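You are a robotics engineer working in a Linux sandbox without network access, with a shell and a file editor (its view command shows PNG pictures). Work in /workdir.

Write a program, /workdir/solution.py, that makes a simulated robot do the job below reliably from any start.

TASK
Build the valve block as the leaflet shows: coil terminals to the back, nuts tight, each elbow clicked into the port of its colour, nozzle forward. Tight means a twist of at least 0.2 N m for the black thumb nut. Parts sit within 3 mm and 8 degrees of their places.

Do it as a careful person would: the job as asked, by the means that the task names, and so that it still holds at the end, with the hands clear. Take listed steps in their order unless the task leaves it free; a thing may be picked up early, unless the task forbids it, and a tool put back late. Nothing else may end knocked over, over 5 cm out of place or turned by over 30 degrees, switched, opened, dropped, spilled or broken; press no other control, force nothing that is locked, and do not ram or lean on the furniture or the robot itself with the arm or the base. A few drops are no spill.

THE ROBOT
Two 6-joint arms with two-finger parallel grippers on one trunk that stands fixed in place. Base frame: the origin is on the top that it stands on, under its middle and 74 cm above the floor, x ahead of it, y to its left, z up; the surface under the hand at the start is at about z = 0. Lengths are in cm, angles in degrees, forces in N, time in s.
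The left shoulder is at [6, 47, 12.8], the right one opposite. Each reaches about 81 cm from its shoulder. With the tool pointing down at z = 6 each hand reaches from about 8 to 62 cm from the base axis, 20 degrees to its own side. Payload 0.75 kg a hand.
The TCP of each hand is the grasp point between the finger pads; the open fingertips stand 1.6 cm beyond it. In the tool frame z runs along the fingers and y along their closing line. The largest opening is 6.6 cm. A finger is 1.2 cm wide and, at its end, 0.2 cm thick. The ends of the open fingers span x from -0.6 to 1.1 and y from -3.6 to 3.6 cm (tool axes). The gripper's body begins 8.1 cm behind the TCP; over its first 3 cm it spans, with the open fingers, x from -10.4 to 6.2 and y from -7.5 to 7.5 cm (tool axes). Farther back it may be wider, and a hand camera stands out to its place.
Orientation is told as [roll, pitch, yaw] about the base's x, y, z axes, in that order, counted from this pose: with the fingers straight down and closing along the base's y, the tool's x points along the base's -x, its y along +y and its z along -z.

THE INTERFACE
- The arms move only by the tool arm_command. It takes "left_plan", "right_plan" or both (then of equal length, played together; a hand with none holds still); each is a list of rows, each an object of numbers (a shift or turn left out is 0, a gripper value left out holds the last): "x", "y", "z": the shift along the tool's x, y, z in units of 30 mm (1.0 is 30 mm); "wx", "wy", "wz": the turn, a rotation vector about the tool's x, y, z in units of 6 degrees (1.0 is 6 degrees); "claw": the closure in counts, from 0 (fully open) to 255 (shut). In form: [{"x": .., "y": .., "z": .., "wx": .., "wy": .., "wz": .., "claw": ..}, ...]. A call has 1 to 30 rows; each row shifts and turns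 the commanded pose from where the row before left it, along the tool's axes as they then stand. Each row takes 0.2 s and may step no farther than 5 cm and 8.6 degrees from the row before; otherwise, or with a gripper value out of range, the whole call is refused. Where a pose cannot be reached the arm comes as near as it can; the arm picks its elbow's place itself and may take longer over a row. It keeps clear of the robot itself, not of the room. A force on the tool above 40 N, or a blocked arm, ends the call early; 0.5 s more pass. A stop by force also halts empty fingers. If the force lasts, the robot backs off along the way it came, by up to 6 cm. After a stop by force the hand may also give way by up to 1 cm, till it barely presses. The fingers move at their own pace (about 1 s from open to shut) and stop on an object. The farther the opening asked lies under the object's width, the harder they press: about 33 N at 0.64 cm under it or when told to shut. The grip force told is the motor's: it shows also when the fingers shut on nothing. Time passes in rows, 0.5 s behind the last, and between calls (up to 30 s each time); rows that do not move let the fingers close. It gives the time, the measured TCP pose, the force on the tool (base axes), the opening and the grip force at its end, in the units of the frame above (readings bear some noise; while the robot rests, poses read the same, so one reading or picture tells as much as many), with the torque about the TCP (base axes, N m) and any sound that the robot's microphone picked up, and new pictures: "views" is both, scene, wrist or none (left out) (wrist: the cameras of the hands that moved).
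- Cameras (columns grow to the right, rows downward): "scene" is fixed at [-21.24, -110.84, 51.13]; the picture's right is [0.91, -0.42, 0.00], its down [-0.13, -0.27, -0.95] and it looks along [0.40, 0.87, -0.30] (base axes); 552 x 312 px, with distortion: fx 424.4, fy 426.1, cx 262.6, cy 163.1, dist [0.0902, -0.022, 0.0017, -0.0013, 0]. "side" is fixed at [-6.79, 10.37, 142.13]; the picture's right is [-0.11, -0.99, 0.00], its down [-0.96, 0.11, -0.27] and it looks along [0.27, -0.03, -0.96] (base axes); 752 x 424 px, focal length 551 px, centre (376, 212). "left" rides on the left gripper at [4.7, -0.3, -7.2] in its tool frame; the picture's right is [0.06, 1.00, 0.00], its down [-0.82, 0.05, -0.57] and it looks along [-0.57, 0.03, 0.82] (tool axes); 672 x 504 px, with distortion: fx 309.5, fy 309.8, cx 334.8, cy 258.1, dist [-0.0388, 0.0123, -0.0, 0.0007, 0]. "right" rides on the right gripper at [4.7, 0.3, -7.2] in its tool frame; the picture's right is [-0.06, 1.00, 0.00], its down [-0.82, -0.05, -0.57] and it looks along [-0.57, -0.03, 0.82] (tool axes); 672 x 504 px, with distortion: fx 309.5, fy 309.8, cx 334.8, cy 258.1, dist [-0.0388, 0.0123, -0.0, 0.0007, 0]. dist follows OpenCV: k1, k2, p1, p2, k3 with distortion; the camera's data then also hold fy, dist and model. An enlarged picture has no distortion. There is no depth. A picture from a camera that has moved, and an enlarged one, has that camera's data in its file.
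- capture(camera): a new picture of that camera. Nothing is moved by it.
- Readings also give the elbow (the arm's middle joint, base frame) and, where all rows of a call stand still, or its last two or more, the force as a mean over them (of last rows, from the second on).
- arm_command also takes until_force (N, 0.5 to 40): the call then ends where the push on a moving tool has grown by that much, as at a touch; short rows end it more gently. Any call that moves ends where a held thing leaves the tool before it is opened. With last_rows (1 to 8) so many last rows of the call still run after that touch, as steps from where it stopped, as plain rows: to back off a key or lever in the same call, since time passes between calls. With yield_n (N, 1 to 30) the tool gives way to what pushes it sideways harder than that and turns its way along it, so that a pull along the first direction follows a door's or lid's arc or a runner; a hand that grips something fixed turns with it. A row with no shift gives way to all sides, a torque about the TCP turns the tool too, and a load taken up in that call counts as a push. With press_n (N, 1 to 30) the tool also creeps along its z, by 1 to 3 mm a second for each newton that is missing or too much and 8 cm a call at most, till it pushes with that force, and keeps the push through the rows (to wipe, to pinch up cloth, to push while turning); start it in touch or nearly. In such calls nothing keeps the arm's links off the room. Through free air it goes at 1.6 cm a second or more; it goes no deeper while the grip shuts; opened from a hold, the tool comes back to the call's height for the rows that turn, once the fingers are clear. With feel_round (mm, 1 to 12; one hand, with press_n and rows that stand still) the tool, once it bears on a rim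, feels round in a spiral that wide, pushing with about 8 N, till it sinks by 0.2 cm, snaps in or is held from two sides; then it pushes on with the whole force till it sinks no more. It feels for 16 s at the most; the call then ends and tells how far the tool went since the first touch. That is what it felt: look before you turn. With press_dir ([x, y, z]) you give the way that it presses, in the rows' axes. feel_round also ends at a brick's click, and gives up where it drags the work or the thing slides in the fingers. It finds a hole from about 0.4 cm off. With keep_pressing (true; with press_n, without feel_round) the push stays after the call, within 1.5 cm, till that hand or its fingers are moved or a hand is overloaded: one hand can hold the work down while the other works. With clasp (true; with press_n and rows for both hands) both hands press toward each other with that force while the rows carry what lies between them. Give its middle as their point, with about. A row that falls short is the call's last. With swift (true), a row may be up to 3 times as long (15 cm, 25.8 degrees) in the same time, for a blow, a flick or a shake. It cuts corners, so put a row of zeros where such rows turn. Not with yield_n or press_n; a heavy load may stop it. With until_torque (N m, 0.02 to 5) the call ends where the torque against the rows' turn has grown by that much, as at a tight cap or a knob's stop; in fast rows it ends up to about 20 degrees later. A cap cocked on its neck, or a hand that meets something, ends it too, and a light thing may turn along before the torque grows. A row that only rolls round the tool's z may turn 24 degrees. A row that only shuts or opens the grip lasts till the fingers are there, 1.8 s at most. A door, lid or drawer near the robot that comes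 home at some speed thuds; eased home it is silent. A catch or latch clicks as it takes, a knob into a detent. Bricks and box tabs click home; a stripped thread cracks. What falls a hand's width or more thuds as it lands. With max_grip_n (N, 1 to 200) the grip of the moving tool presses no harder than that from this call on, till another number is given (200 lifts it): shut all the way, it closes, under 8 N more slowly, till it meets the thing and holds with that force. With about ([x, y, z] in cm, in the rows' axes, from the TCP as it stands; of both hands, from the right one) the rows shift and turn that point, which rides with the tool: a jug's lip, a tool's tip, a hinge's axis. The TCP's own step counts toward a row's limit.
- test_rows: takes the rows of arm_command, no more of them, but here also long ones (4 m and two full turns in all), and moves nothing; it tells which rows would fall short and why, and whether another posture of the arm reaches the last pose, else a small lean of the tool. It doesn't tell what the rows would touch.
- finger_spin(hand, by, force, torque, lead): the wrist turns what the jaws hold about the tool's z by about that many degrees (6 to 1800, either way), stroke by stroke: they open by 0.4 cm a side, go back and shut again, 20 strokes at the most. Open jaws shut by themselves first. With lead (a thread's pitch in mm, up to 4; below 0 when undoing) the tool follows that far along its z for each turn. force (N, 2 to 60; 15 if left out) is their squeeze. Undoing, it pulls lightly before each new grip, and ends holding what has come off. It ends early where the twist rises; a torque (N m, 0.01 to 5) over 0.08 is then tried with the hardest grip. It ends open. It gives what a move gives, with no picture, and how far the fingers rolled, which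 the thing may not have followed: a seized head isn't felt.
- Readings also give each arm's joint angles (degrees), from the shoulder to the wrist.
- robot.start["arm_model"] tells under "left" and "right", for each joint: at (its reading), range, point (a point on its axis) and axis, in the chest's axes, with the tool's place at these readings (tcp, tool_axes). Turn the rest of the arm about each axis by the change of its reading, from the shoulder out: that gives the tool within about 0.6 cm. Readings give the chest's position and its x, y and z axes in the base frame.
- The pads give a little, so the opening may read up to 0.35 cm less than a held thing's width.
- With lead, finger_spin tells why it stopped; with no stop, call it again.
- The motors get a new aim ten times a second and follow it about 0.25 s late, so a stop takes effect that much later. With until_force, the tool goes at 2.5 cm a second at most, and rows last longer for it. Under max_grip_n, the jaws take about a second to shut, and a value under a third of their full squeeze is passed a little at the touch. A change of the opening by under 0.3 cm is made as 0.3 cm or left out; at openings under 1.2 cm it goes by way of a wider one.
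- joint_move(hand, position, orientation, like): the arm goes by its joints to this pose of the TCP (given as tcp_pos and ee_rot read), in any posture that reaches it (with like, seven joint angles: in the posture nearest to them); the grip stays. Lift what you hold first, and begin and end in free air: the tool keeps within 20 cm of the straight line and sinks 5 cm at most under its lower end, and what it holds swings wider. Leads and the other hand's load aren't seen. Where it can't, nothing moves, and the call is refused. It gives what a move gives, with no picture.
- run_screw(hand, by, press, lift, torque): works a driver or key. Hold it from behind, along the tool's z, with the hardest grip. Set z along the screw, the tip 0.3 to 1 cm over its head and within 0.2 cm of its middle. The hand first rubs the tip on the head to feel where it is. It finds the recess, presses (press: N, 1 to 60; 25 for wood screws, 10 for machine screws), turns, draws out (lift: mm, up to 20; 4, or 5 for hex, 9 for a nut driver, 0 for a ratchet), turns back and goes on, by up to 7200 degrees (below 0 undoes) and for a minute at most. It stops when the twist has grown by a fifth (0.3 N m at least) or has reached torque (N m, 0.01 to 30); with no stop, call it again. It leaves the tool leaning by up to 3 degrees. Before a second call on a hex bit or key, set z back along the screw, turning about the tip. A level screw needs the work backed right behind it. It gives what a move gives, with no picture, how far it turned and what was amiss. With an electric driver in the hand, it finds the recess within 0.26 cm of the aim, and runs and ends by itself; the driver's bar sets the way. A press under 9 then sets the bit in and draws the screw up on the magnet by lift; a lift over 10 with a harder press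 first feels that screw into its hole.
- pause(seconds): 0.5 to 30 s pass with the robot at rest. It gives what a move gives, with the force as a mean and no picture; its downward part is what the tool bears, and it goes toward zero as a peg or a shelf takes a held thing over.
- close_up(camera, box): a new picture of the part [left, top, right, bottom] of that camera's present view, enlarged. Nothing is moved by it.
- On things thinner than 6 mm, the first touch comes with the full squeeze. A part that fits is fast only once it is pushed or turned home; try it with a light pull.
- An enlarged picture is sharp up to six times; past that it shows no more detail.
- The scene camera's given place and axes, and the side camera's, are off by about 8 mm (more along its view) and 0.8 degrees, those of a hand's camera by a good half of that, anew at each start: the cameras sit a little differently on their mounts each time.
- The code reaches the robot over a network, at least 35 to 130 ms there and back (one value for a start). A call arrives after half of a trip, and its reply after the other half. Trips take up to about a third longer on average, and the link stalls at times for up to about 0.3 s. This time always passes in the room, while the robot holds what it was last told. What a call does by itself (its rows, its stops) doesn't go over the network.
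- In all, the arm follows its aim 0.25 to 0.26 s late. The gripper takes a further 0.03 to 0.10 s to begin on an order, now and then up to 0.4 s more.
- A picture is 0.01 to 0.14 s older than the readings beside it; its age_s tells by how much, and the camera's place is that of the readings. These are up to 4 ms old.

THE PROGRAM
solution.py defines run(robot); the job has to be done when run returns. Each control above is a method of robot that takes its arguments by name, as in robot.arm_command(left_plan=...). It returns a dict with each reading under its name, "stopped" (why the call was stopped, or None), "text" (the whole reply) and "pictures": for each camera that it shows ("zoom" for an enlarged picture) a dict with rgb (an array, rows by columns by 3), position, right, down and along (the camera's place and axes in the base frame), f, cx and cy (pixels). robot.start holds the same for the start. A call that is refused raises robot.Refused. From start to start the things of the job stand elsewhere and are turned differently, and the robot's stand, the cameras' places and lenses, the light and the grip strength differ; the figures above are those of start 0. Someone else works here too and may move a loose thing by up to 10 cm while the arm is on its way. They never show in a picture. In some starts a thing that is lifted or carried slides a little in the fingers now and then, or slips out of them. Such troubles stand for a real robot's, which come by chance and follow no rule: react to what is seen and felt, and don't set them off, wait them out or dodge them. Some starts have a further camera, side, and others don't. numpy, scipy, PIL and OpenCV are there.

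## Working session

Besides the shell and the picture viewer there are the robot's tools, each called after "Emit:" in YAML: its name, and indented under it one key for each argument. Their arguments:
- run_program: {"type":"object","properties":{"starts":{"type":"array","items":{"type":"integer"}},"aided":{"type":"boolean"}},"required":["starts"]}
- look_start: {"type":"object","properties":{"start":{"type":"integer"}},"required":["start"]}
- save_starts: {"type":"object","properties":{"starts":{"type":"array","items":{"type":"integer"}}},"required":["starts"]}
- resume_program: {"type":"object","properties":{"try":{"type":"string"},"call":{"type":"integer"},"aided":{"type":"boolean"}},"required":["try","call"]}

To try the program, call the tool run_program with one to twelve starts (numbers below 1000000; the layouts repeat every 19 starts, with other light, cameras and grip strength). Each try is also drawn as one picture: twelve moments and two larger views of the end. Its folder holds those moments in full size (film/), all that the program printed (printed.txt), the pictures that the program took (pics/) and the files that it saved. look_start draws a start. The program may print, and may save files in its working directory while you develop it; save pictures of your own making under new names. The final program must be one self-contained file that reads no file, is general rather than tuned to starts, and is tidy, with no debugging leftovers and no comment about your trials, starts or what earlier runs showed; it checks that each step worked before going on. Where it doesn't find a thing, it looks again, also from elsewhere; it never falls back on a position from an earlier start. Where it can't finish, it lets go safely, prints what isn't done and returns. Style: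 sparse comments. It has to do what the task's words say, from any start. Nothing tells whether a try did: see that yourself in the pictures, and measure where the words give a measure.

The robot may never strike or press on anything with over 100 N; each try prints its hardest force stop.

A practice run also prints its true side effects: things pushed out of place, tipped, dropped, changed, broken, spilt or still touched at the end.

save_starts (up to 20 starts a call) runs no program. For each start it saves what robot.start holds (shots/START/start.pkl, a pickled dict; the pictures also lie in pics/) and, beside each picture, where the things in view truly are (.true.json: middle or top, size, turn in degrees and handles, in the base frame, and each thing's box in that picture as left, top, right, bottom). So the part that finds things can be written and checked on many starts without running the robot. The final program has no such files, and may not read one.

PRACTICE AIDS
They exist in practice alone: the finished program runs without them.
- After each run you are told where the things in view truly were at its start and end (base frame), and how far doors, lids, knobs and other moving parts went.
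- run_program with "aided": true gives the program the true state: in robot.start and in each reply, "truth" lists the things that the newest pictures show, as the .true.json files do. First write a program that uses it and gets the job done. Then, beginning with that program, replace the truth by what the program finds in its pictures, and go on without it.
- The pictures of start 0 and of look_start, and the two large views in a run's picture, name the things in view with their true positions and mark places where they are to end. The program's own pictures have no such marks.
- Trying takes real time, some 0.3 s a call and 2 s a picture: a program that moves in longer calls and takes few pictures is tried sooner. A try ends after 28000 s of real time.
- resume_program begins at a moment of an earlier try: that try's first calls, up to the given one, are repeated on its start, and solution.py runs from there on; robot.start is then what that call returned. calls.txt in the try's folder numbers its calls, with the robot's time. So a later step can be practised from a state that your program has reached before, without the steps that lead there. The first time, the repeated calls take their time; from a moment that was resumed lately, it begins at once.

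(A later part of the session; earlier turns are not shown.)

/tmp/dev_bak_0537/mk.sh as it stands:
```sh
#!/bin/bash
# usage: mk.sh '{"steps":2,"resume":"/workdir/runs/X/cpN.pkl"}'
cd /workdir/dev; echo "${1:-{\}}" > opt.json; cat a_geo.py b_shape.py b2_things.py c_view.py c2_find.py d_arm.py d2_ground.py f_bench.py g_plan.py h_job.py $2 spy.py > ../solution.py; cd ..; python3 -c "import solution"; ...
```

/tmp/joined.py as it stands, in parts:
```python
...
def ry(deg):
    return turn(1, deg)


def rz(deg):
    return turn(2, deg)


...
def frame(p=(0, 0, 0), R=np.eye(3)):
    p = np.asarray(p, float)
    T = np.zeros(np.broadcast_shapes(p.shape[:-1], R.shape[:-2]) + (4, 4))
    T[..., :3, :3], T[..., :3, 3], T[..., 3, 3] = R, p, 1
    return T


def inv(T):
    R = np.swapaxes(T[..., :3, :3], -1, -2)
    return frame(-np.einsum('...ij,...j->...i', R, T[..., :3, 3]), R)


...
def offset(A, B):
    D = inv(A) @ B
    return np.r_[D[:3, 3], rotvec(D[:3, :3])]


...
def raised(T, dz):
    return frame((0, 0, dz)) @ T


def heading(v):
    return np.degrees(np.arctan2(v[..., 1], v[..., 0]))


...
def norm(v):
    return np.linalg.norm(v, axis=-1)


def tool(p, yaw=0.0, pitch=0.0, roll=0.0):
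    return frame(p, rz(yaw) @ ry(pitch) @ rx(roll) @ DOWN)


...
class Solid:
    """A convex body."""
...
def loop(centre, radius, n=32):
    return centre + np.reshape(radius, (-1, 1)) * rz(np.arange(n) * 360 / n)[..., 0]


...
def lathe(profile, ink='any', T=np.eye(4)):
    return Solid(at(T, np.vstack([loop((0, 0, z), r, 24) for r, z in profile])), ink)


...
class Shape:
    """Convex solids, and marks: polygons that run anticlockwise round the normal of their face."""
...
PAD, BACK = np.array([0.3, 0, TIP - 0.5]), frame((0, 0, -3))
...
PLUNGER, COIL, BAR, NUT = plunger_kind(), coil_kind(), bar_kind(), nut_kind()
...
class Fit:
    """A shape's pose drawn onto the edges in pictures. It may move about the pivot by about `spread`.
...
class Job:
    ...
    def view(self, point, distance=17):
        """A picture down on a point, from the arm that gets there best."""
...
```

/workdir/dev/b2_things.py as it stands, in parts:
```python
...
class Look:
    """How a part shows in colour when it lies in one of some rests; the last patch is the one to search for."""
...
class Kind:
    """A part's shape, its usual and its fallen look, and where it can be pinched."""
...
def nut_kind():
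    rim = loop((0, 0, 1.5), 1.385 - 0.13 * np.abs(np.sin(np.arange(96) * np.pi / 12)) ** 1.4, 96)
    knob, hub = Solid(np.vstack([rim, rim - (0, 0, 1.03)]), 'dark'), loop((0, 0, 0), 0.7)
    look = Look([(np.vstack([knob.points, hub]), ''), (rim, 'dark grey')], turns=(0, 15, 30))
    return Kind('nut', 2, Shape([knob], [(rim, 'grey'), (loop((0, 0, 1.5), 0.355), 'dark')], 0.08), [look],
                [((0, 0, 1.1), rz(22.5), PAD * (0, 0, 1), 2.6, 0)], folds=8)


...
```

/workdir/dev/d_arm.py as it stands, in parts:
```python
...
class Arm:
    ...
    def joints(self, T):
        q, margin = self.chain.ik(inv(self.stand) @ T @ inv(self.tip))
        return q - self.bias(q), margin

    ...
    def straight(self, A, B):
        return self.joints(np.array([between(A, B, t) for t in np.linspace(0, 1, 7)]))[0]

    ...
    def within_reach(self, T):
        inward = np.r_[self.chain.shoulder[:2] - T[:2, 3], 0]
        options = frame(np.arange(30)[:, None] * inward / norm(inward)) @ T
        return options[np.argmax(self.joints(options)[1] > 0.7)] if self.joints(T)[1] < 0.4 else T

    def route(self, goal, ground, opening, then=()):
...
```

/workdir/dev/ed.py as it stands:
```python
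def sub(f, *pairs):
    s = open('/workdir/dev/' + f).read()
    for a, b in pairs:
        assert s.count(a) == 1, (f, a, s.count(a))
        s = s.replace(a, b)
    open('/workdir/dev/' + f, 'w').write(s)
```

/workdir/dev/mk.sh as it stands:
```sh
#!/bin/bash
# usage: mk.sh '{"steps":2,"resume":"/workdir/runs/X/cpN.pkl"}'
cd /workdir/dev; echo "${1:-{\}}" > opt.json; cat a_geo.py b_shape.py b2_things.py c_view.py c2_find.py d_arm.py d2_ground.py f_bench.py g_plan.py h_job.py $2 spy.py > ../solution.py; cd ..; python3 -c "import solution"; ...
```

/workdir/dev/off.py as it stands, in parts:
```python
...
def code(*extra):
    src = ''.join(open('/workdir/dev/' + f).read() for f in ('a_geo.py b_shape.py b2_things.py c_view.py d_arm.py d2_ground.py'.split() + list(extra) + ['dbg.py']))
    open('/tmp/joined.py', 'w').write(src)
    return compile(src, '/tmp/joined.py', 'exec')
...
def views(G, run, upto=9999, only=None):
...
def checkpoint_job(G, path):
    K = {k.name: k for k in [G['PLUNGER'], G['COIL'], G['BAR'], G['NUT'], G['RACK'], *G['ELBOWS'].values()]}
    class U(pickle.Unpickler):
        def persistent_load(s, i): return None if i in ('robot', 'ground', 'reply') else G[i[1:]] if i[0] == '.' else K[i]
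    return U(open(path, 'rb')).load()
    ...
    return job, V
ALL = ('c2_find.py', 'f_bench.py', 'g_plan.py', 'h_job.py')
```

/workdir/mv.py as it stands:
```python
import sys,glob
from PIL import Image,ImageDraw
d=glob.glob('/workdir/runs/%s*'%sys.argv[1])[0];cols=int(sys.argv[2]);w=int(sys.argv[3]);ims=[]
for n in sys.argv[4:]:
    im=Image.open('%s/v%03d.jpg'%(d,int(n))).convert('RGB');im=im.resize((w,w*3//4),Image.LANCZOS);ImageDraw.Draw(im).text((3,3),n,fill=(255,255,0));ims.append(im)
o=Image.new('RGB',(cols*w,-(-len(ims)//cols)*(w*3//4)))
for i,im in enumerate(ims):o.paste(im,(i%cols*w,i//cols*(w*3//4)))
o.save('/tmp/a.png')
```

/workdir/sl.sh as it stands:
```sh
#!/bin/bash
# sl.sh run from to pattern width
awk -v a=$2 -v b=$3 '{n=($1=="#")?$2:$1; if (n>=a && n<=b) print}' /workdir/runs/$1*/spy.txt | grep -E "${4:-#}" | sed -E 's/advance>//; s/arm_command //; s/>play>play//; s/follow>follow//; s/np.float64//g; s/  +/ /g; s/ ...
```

```bash
cd /workdir/dev; cat > t50.py <<'E'
from off import *
import numpy as np, re
np.set_printoptions(precision=2, suppress=True, linewidth=200)
exec(code(*ALL))
old = NUT.shape
hub = lathe([(0.7, 0), (0.7, 0.47)], 'dark')
shapes = dict(old=old, hub=Shape(old.solids + [hub], old.marks, 0.08))
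def sight(view, shape, hold):
    pads, spread = view.hand @ frame(PAD), [0.3, 0.03, 0.2, 0.5, 3, 0.5]
    fit = Fit([view], shape, view.hand @ hold, spread, 0.3, pads); s0 = fit.score
    if fit.score < 0.5:
        slides = [pads @ frame((x, 0, z), ry(tilt)) @ frame(-PAD) @ hold for x, z in ((0, 0), (0.5, 0.3), (-0.5, -0.3)) for tilt in (0, 5, -5, 12, -12, 25, -25)]
        best = max((Fit([view], shape, T, spread, 0.3, pads) for T in slides), key=lambda fit: fit.score)
        fit = best if best.score > fit.score + 0.1 else fit
    for _ in range(3):
        if np.abs(fit.moved[:6] / spread).max() > 2: fit = Fit([view], shape, fit.pose, spread, 0.3, pads)
    d = offset(pads, fit.pose @ inv(hold) @ frame(PAD))
    return '%.2f %.2f x%5.2f z%5.2f t%5.1f' % (s0, fit.score, d[0], d[2], d[4])
for d in sorted(sum([glob.glob('/workdir/runs/%s_*' % r) for r in sys.argv[1:]], [])):
    ns, k, first = [], '', False
    for l in open(d + '/spy.txt'):
        if 'checkpoint' in l: k = l.split()[4]
        if ' gripped ' in l: first = True
        if ' in hand ' in l and k == 'nut' and first: ns.append(int(l.split()[1])); first = False
    for n, v in views(globals(), os.path.basename(d), max(ns), set(ns)).items():
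        g = max(NUT.grasps, key=lambda g: (v.hand @ g.hold)[2, 2])
        print(os.path.basename(d), n, '%4.0f' % np.degrees(np.arcsin(v.hand[2, 0])), ' | '.join(sight(v, s, g.hold) for s in shapes.values()), flush=True)
E
python3 t50.py 062 066
```

```text
062_start61 401   29 0.72 0.72 x-0.07 z-0.05 t  0.5 | 0.72 0.72 x-0.07 z-0.05 t  0.5
062_start61 432   10 0.60 0.60 x 0.09 z-0.22 t  0.2 | 0.60 0.60 x 0.09 z-0.22 t  0.2
062_start62 377  -30 0.51 0.51 x-0.17 z-0.03 t  0.3 | 0.50 0.50 x-0.12 z-0.10 t  1.2
062_start62 403    5 0.47 0.47 x 0.05 z-0.01 t  1.1 | 0.47 0.47 x 0.05 z-0.01 t  1.1
062_start63 384    5 0.43 0.43 x-0.07 z-0.10 t  1.0 | 0.43 0.43 x-0.07 z-0.10 t  1.0
062_start63 419    1 0.48 0.48 x-0.02 z-0.04 t  0.2 | 0.48 0.48 x-0.02 z-0.04 t  0.2
062_start64 366   -0 0.44 0.44 x 0.02 z 0.06 t  1.2 | 0.44 0.44 x 0.02 z 0.06 t  1.2
062_start64 392  -19 0.67 0.67 x-0.09 z 0.04 t -1.1 | 0.67 0.67 x-0.09 z 0.04 t -1.1
062_start65 372    5 0.46 0.46 x-0.04 z-0.10 t  0.2 | 0.46 0.46 x-0.04 z-0.10 t  0.2
062_start65 397   39 0.69 0.69 x 0.02 z 0.02 t -2.5 | 0.69 0.69 x 0.02 z 0.02 t -2.5
062_start66 462   10 0.47 0.47 x 0.09 z 0.01 t -2.2 | 0.47 0.47 x 0.09 z 0.01 t -2.2
062_start66 489  -31 0.68 0.68 x-0.14 z-0.09 t  0.7 | 0.67 0.67 x-0.14 z-0.09 t  0.8
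062_start67 386    1 0.57 0.57 x-0.04 z-0.02 t -0.1 | 0.57 0.57 x-0.04 z-0.02 t -0.1
062_start67 414  -20 0.47 0.48 x-0.06 z 0.08 t  0.5 | 0.47 0.48 x-0.06 z 0.08 t  0.5
062_start68 379   -4 0.53 0.53 x-0.01 z-0.12 t  0.3 | 0.53 0.53 x-0.01 z-0.12 t  0.3
062_start68 408  -21 0.52 0.52 x 0.01 z-0.03 t  1.0 | 0.52 0.52 x 0.01 z-0.03 t  1.0
062_start69 427    2 0.53 0.53 x-0.15 z-0.09 t  0.2 | 0.53 0.53 x-0.15 z-0.09 t  0.2
062_start69 452  -31 0.61 0.61 x-0.06 z-0.02 t  0.6 | 0.59 0.59 x-0.04 z-0.04 t  0.8
062_start70 370    1 0.58 0.58 x-0.00 z-0.03 t  0.3 | 0.58 0.58 x-0.00 z-0.03 t  0.3
062_start70 400    9 0.37 0.50 x 0.15 z-0.36 t-11.0 | 0.37 0.50 x 0.15 z-0.36 t-11.0
062_start70 426   -0 0.55 0.55 x-0.24 z-0.14 t -1.2 | 0.55 0.55 x-0.24 z-0.14 t -1.2
062_start71 375    1 0.67 0.67 x 0.04 z 0.04 t -0.2 | 0.67 0.67 x 0.04 z 0.04 t -0.2
062_start71 403  -21 0.50 0.50 x-0.19 z-0.01 t  1.2 | 0.50 0.50 x-0.19 z-0.01 t  1.2
062_start72 387    1 0.52 0.52 x-0.01 z-0.06 t  0.1 | 0.52 0.52 x-0.01 z-0.06 t  0.1
062_start72 419  -31 0.65 0.65 x-0.20 z 0.15 t  1.1 | 0.63 0.63 x-0.19 z 0.14 t  1.2
066_start73 368    1 0.49 0.49 x 0.06 z-0.04 t  0.7 | 0.49 0.49 x 0.06 z-0.04 t  0.7
066_start73 400  -31 0.41 0.41 x-0.25 z-0.07 t  1.7 | 0.41 0.41 x-0.20 z-0.13 t  2.2
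066_start74 533    1 0.56 0.56 x-0.30 z-0.03 t -0.3 | 0.56 0.56 x-0.30 z-0.03 t -0.3
066_start74 562  -30 0.69 0.69 x 0.00 z 0.01 t  0.2 | 0.68 0.68 x 0.00 z 0.01 t  0.2
066_start75 399   20 0.55 0.55 x-0.01 z-0.13 t -0.1 | 0.55 0.55 x-0.01 z-0.13 t -0.1
066_start75 425   11 0.44 0.44 x-0.11 z-0.11 t -3.6 | 0.44 0.44 x-0.11 z-0.11 t -3.6
066_start76 388    4 0.27 0.47 x 0.40 z 0.17 t-14.0 | 0.27 0.47 x 0.40 z 0.17 t-14.0
066_start76 428    1 0.54 0.54 x-0.09 z-0.07 t -0.0 | 0.54 0.54 x-0.09 z-0.07 t -0.0
066_start77 372   -4 0.57 0.57 x-0.01 z 0.00 t  0.1 | 0.57 0.57 x-0.01 z 0.00 t  0.1
066_start77 400  -20 0.63 0.63 x 0.08 z 0.03 t  0.3 | 0.63 0.63 x 0.08 z 0.03 t  0.3
066_start78 412    6 0.53 0.54 x-0.06 z-0.15 t  0.4 | 0.53 0.54 x-0.06 z-0.15 t  0.4
066_start78 439  -51 0.40 0.54 x-0.01 z-0.20 t 26.9 | 0.47 0.47 x-0.02 z 0.03 t -0.7
066_start78 460  -51 0.45 0.45 x 0.05 z-0.20 t  0.2 | 0.49 0.49 x-0.11 z 0.04 t -0.7
066_start78 484  -51 0.39 0.55 x 0.02 z-0.22 t 30.5 | 0.48 0.59 x 0.06 z-0.34 t 32.2
066_start78 507    0 0.44 0.44 x 0.08 z-0.07 t -1.5 | 0.44 0.44 x 0.08 z-0.07 t -1.5
066_start79 371   -0 0.47 0.47 x-0.29 z-0.13 t -1.2 | 0.47 0.47 x-0.29 z-0.13 t -1.2
066_start79 402   -8 0.58 0.58 x-0.04 z-0.03 t -0.5 | 0.58 0.58 x-0.04 z-0.03 t -0.5
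066_start80 422    1 0.52 0.52 x 0.01 z-0.00 t -0.2 | 0.52 0.52 x 0.01 z-0.00 t -0.2
066_start80 452  -30 0.66 0.66 x-0.18 z 0.02 t  0.8 | 0.63 0.63 x-0.16 z-0.00 t  1.1
066_start81 394    6 0.49 0.50 x-0.18 z 0.02 t  1.3 | 0.49 0.50 x-0.18 z 0.02 t  1.3
066_start81 422  -31 0.46 0.46 x-0.14 z-0.09 t -0.5 | 0.49 0.49 x-0.13 z-0.10 t -0.3
066_start82 400    6 0.39 0.39 x-0.12 z-0.24 t  0.2 | 0.39 0.39 x-0.12 z-0.24 t  0.2
066_start82 429    1 0.51 0.51 x-0.00 z-0.08 t  0.4 | 0.51 0.51 x-0.00 z-0.08 t  0.4
066_start83 375    0 0.47 0.47 x-0.05 z 0.05 t  0.8 | 0.47 0.47 x-0.05 z 0.05 t  0.8
066_start83 402  -21 0.64 0.64 x 0.03 z-0.07 t  0.9 | 0.64 0.64 x 0.03 z-0.07 t  0.9
066_start94 415   20 0.69 0.69 x-0.21 z-0.11 t  1.1 | 0.69 0.69 x-0.21 z-0.11 t  1.1
066_start94 442   10 0.55 0.55 x-0.10 z-0.10 t  1.1 | 0.55 0.55 x-0.10 z-0.10 t  1.1
```

```bash
cd /workdir; python3 mv.py 066_start76 2 420 388 391; cp /tmp/a.png /tmp/b.png; python3 mv.py 066_start81 2 420 732 735; python3 - <<'E'
from PIL import Image
a,b=Image.open('/tmp/a.png'),Image.open('/tmp/b.png')
c=Image.new('RGB',(max(a.width,b.width),a.height+b.height)); c.paste(b,(0,0)); c.paste(a,(0,b.height)); c.save('/tmp/a.png')
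E
./sl.sh 066_start76 380 420 '#' 200; ./sl.sh 066_start81 705 765 '#' 200
```

```text
 # 386 gripped [-0.18 -0.11 0.18 -0.17 -0.39 0.38] 2.62 2.6 [-3. 2.5 -0.1]
 # 388 slid? 0.28 0.47 [ 0.22 -0.02 0.23 -0.19 -14.35 -0.68]
 # 388 in hand 0.47 [-0.27 -0.02 -0.09 -0.11 -2.35 -0.69 -0.01]
 # 391 put final [41.83 9.62 7.4 ] 1 0.0
 # 392 slid? 0.39 0.43 [-0.01 0.01 -0.03 -0.4 1.99 0.21]
 # 392 in hand 0.39 [-0.03 0.02 -0.02 -0.15 5.53 -0.18 0. ]
 # 394 put final [41.83 9.62 7.4 ] 1 0.0
 # 395 slid? 0.41 0.43 [ 0.01 -0.02 0.01 -0.03 -4.5 0.12]
 # 395 in hand 0.43 [-0.04 0. 0.06 0.2 2.56 0.21 0.01]
 # 397 put final [41.83 9.62 7.4 ] 1 0.0
 # 398 slid? 0.47 0.47 [-0.02 0.01 0.02 0.47 0.34 0.04]
 # 398 in hand 0.47 [-0.02 0.01 0.02 0.47 0.34 0.04 0. ]
 # 399 target 0.95 209 [-0.03 0.01 -0. -0. 0.01 0.2 -0. ]
 # 407 INSERTED 0: -0.1 -0.3 0.16 -1.3 F1; 0: -0.0 -0.2 0.16 -1.8 F3; 0: 0.3 -0.3 0.15 -2.1 F4; 1: 0.5 0.0 0.23 -5.9 F2; 1: 0.2 -0.2 -0.38 -8.7 F3; 0.13
 # 410 released 4.03 [-5. 4.4 -1.8]
 # 411 target 0.93 155 [-0. -0.03 -0. -0.01 -0.05 0.21 0. ]
 # 411 left nut 0.42 [ 0.72 -0.56] [-0.05 0.01 -0.38 0.1 0.26 -0.56 0.01] [0.42 0.42]
 # 411 === checkpoint nut
 # 417 inspect nut [ 40. -23.91 0.75] 0.85/0.69/0.0 [-0.02 0.02 -0.01 -0.1 0.18 4.52 0.01]
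 # 419 pick right cost 0.73 tilt 0.2 width 2.6 4.4 True True
 # 420 hover 0.65 [ 0.03 -0. 0.01 -0.47 0.38 -0.12 -0. ]
 # 709 inspect green elbow [ 32.46 -12.24 0.8 ] 0.89/0.45/0.0 0.80/0.35/0.0 0.66/0.56/0.0 0.61/0.35/0.0 0.60/0.53/0.0 [ 0.04 0.01 0.05 -0.05 -0.03 -0.55 -0.03]
 # 711 pick right cost 15.95 tilt 39.96 width 3.2 4.6 True True
 # 712 hover 0.22 [-0.21 0.51 0.19 -0.08 -0.35 7.13 -0.03]
 # 712 TROUBLE the green elbow is not where it was
 # 712 === checkpoint green elbow
 # 716 inspect green elbow [ 32.46 -12.32 0.8 ] 0.86/0.45/0.0 0.80/0.21/0.0 0.66/0.42/0.0 0.61/0.28/0.0 0.60/0.39/0.0 [-0.04 0.11 0.06 -0.13 -0.13 -0.51 -0.03]
 # 718 pick right cost 19.2 tilt 0.18 width 3.2 5.0 True True
 # 719 hover 0.44 [ 0. 0.06 0.08 -0.11 -0.05 2.2 -0.03]
 # 727 gripped [-0.12 -0.08 -0.21 -0.21 0.47 -0.03] 3.11 3.2 [-2.8 -3.2 0.2]
 # 729 slid? 0.45 0.48 [ 0.06 0.01 -0.25 0.79 19.9 -0.02]
 # 729 in hand 0.45 [ 0.06 0.01 -0.21 0.78 2.07 -0.1 -0.02]
 # 731 put stop [ 13.38 -24.57 0.8 ] 0.0 4
 # 732 slid? 0.5 0.62 [ 0.02 -0.01 0.08 0.62 22.85 0.52]
 # 732 in hand 0.62 [-0.46 -0.01 -0.24 0.72 -2.15 0.37 -0.01]
 # 734 put stop [13.18 -8.18 0.8 ] 0.0 4
 # 735 in hand 0.54 [ 0.03 -0. -0.06 0.31 -2.24 0.05 -0.01]
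 # 738 released 4.62 [ 0.2 0.4 -3.5]
 # 739 left green elbow 0.64 [-0.09 0.14] [-0.01 0.09 0.23 0.28 0. -2.18 0.02] [0.64]
 # 739 === checkpoint green elbow
 # 741 pick right cost 11.59 tilt 50.0 width 3.2 5.0 True True
 # 742 hover 0.65 [-0.14 0.2 0.04 -0.14 0.16 -1.67 0. ]
 # 746 gripped [ 0.04 -0.12 0. 0.21 0.4 -0.24] 3.08 3.2 [-0.9 -4.2 2.9]
 # 748 in hand 0.69 [ 0.04 0.01 -0.04 -0.43 -0.08 0.57 -0.01]
 # 751 put stop [ 32.52 -24.94 1.88] 1.3 2
 # 752 in hand 0.86 [ 0.02 -0. -0.02 0.19 0.22 0.02 -0. ]
 # 753 target 0.91 343 [-0.05 0.07 -0.06 -0.05 -0.01 0.09 0. ]
 # 759 INSERTED 0: -1.0 0.5 -0.06 0.2 F1; 0: -0.2 -0.1 -0.10 -3.7 F1; 0: 0.2 0.0 0.18 -7.9 F0; 0: -0.2 0.1 0.07 -12.6 F2; 0.04
 # 762 released 4.59 [-0.7 0.6 -2.9]
 # 763 target 0.86 341 [-0.06 0.08 -0.06 -0.03 -0.02 0.1 0. ]
 # 763 left green elbow 0.9 [ 0.02 -0.3 ] [-0.02 -0. 0.02 -0.28 0.25 -0.3 -0. ] [0.9]
 # 763 === checkpoint green elbow
 # 765 pick right cost 0.97 tilt 0.0 width 1.6 3.4 True TrueTraceback (most recent call last):
  File "/workdir/mv.py", line 5, in <module>
    im=Image.open('%s/v%03d.jpg'%(d,int(n))).convert('RGB');im=im.resize((w,w*3//4),Image.LANCZOS);ImageDraw.Draw(im).text((3,3),n,fill=(255,255,0));ims.append(im)
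       ~~~~~~~~~~^^^^^^^^^^^^^^^^^^^^^^^^^^^
    fp = builtins.open(filename, "rb")
FileNotFoundError: [Errno 2] No such file or directory: '/workdir/runs/066_start76/v391.jpg'
```

View /tmp/a.png

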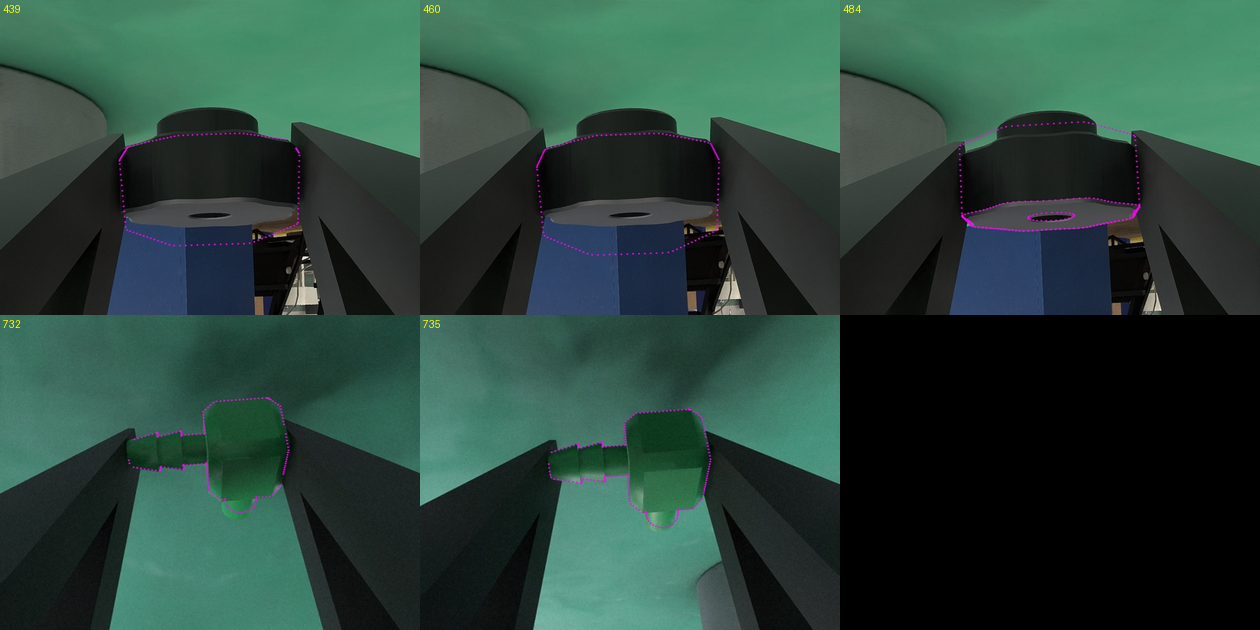

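```bash
cd /workdir/dev; sed -e "s/^def sight(view, shape, hold):/def sight(view, shape, hold):\n    tilts = (0, 5, -5) if shape is not old else (0, 5, -5, 12, -12, 25, -25)/" -e "s/for tilt in (0, 5, -5, 12, -12, 25, -25)\]/for tilt in tilts]/" t50.py > t51.py; python3 t51.py 055 062_start70 066_start7[368] | awk '{a=$0; sub(/.*\| /,"",a); b=$0; sub(/ \|.*/,"",b); if (substr(b,length(b)-20)!=substr(a,length(a)-20)) print}'
```

```text
055_start50 545  -30 0.50 0.57 x 0.14 z-0.08 t -0.5 | 0.49 0.56 x 0.14 z-0.09 t -0.5
055_start51 413  -30 0.63 0.63 x 0.02 z-0.06 t -0.1 | 0.62 0.62 x 0.02 z-0.07 t -0.0
055_start54 406  -31 0.63 0.63 x-0.07 z 0.04 t  1.9 | 0.62 0.62 x-0.07 z 0.03 t  2.0
055_start55 414  -30 0.71 0.71 x-0.11 z-0.03 t  0.5 | 0.69 0.69 x-0.11 z-0.04 t  0.6
055_start57 381    9 0.47 0.59 x 0.27 z-0.11 t -9.3 | 0.47 0.59 x 0.23 z-0.01 t -9.2
055_start59 466  -51 0.60 0.60 x-0.01 z 0.16 t  1.0 | 0.64 0.64 x 0.07 z 0.04 t  1.3
```

```bash
cd /workdir/dev; sed -i "s#runs/%s_\*#runs/%s*#" t51.py; python3 t51.py 062_start70 066_start7[368]; cd ..; python3 mv.py 066_start76 3 420 388 392 398; cp /tmp/a.png /tmp/b.png; ls runs/062_start70/v40[0-9].jpg; python3 mv.py 062_start70 3 420 $(ls runs/062_start70/v40[0-9].jpg | head -3 | grep -oE "[0-9]{3}.jpg" | cut -c1-3); python3 - <<'E'
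from PIL import Image
a,b=Image.open('/tmp/a.png'),Image.open('/tmp/b.png')
c=Image.new('RGB',(max(a.width,b.width),a.height+b.height)); c.paste(b,(0,0)); c.paste(a,(0,b.height)); c.save('/tmp/a.png')
E
```

```text
062_start70 370    1 0.58 0.58 x-0.00 z-0.03 t  0.3 | 0.58 0.58 x-0.00 z-0.03 t  0.3
062_start70 400    9 0.37 0.50 x 0.15 z-0.36 t-11.0 | 0.37 0.50 x 0.15 z-0.36 t-11.0
062_start70 426   -0 0.55 0.55 x-0.24 z-0.14 t -1.2 | 0.55 0.55 x-0.24 z-0.14 t -1.2
066_start73 368    1 0.49 0.49 x 0.06 z-0.04 t  0.7 | 0.49 0.49 x 0.06 z-0.04 t  0.7
066_start73 400  -31 0.41 0.41 x-0.25 z-0.07 t  1.7 | 0.41 0.41 x-0.20 z-0.13 t  2.2
066_start76 388    4 0.27 0.47 x 0.40 z 0.17 t-14.0 | 0.27 0.48 x 0.43 z 0.11 t-13.7
066_start76 428    1 0.54 0.54 x-0.09 z-0.07 t -0.0 | 0.54 0.54 x-0.09 z-0.07 t -0.0
066_start78 412    6 0.53 0.54 x-0.06 z-0.15 t  0.4 | 0.53 0.54 x-0.06 z-0.15 t  0.4
066_start78 439  -51 0.40 0.54 x-0.01 z-0.20 t 26.9 | 0.47 0.47 x-0.02 z 0.03 t -0.7
066_start78 460  -51 0.45 0.45 x 0.05 z-0.20 t  0.2 | 0.49 0.49 x-0.11 z 0.04 t -0.7
066_start78 484  -51 0.39 0.55 x 0.02 z-0.22 t 30.5 | 0.48 0.48 x 0.08 z 0.04 t -0.8
066_start78 507    0 0.44 0.44 x 0.08 z-0.07 t -1.5 | 0.44 0.44 x 0.08 z-0.07 t -1.5
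runs/062_start70/v400.jpg
runs/062_start70/v404.jpg
runs/062_start70/v407.jpg
```

View /tmp/a.png

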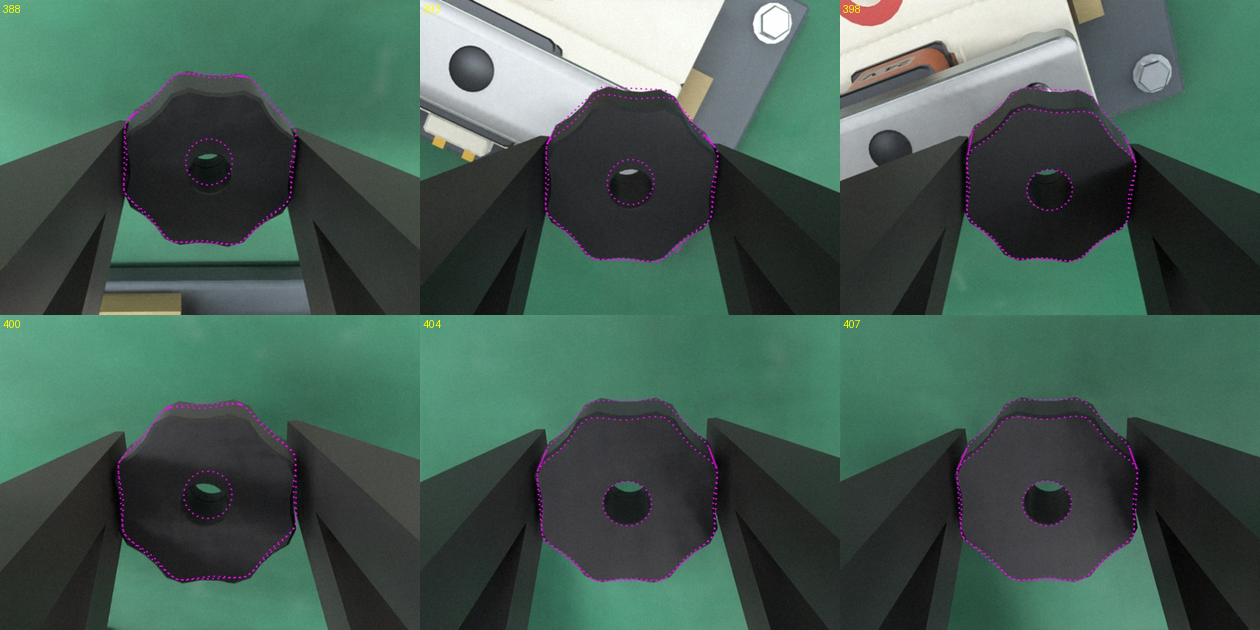

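```bash
cd /workdir/dev; cat > /tmp/e.py <<'E'
from ed import sub
sub('b2_things.py', ("""    knob, hub = Solid(np.vstack([rim, rim - (0, 0, 1.03)]), 'dark'), loop((0, 0, 0), 0.7)
    look = Look([(np.vstack([knob.points, hub]), ''), (rim, 'dark grey')], turns=(0, 15, 30))
    return Kind('nut', 2, Shape([knob], [(rim, 'grey'), (loop((0, 0, 1.5), 0.355), 'dark')], 0.08), [look],
""", """    knob, hub = Solid(np.vstack([rim, rim - (0, 0, 1.03)]), 'dark'), lathe([(0.7, 0), (0.7, 0.47)], 'dark')
    look = Look([(np.vstack([knob.points, hub.points]), ''), (rim, 'dark grey')], turns=(0, 15, 30))
    return Kind('nut', 2, Shape([knob, hub], [(rim, 'grey'), (loop((0, 0, 1.5), 0.355), 'dark')], 0.08), [look],
"""))
sub('h_job.py', ("""            slides = [pads @ frame((x, 0, z), ry(tilt)) @ frame(-PAD) @ hold
                      for x, z in ((0, 0), (0.5, 0.3), (-0.5, -0.3)) for tilt in (0, 5, -5, 12, -12, 25, -25)]
""", """            tilts = (0, 5, -5) + (12, -12, 25, -25) * (kind is not NUT)  # a nut's outline fits many tilts
            slides = [pads @ frame((x, 0, z), ry(tilt)) @ frame(-PAD) @ hold
                      for x, z in ((0, 0), (0.5, 0.3), (-0.5, -0.3)) for tilt in tilts]
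"""))
sub('d_arm.py', ("""        inward = np.r_[self.chain.shoulder[:2] - T[:2, 3], 0]
        options = frame(np.arange(30)[:, None] * inward / norm(inward)) @ T
        return options[np.argmax(self.joints(options)[1] > 0.7)] if self.joints(T)[1] < 0.4 else T
""", """        \"\"\"The pose, drawn in and leant outward as far as the arm's length and its wrist demand.\"\"\"
        bearing = rz(heading(T[:3, 3] - self.chain.shoulder))
        if self.joints(T)[1] < 0.4:
            options = frame(-np.arange(30)[:, None] * bearing[:, 0]) @ T
            T = options[np.argmax(self.joints(options)[1] > 0.7)]
        options = frame(T[:3, 3], bearing @ ry(-np.arange(45)) @ bearing.T @ T[:3, :3])
        return options[np.argmax(self.joints(options)[0][:, 4] < self.chain.limits[4, 1] - 2)]
"""))
E
PYTHONPATH=. python3 /tmp/e.py
cat > t52.py <<'E'
from off import *
import numpy as np
np.set_printoptions(precision=2, suppress=True, linewidth=200)
exec(code(*ALL))
job = checkpoint_job(globals(), '/workdir/runs/066_start74/cp145.pkl')
arm = job.arms[0]
print(arm.q, arm.chain.limits[4])
for dz in (0, 5, 10, 15, 20, 25):
    T = raised(arm.pose, dz); U = arm.within_reach(T)
    print(dz, arm.joints(T)[0], arm.joints(U), offset(T, U), arm.straight(arm.pose, U)[:, 4])
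for p in ((60, 10, 20), (55, -5, 28)):
    T = tool(p); U = arm.within_reach(T); print(arm.joints(T)[1], arm.joints(U), offset(T, U))
print(len(NUT.points), NUT.radius, NUT.middle)
E
python3 t52.py
```

```text
[-58.493  38.881  56.133  -4.97  106.999 -13.262] [-105.  126.]
0 [-58.493  38.881  56.133  -4.97  106.999 -13.262] (array([-58.493,  38.881,  56.133,  -4.97 , 106.999, -13.262]), np.float64(4.028118712563476)) [0. 0. 0. 0. 0. 0.] [106.999 106.999 106.999 106.999 106.999 106.999 106.999]
5 [-58.502  38.905  46.527  -5.404 116.51  -14.503] (array([-58.502,  38.905,  46.527,  -5.404, 116.51 , -14.503]), np.float64(2.408017082530371)) [-0.  0.  0.  0.  0.  0.] [106.999 108.452 109.949 111.496 113.1   114.767 116.51 ]
10 [-58.511  43.866  27.528  -6.6   130.42  -16.74 ] (array([-58.45 ,  38.745,  36.473,  -6.089, 123.67 , -15.546]), np.float64(1.1500511737416304)) [ 0.     0.     0.     0.745 -2.878  0.402] [106.999 109.181 111.53  114.076 116.871 120.005 123.67 ]
15 [-58.52   46.364  14.129  -8.319 141.18  -19.189] (array([-58.137,  26.41 ,  47.944,  -6.03 , 122.581, -15.048]), np.float64(2.6215338623875724)) [ 3.591  1.12   1.36   1.242 -4.797  0.67 ] [106.999 108.717 110.781 113.182 115.924 119.036 122.581]
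20 [-58.528  42.543  14.129  -9.205 144.933 -20.324] (array([-57.756,  17.663,  51.362,  -6.346, 122.949, -14.8  ]), np.float64(3.1730576913691877)) [ 6.285  1.96   2.38   2.484 -9.593  1.341] [106.999 107.994 109.719 112.09  115.068 118.66  122.949]
25 [-58.537  39.033  14.128 -10.217 148.369 -21.559] (array([-57.12 ,   7.753,  55.2  ,  -6.793, 123.088, -14.35 ]), np.float64(3.8533322179672496)) [  9.876   3.079   3.739   3.974 -15.35    2.145] [106.999 106.839 108.054 110.377 113.666 117.873 123.088]
-10.711002307364353 (array([-34.794,  38.172,  36.021,   1.829, 107.433, -34.199]), np.float64(1.1040934865187637)) [10.724  7.348  0.     0.     0.     0.   ]
-19.398577168359978 (array([-46.958,  28.497,  37.119,   1.842, 116.023, -46.345]), np.float64(1.2172845628466078)) [16.459 17.467  0.     0.     0.     0.   ]
192 1.5750317457118128 [0.   0.   0.75]
```

```bash
cd /workdir/dev; ./mk.sh '{}'
```

```text
(no output)
```

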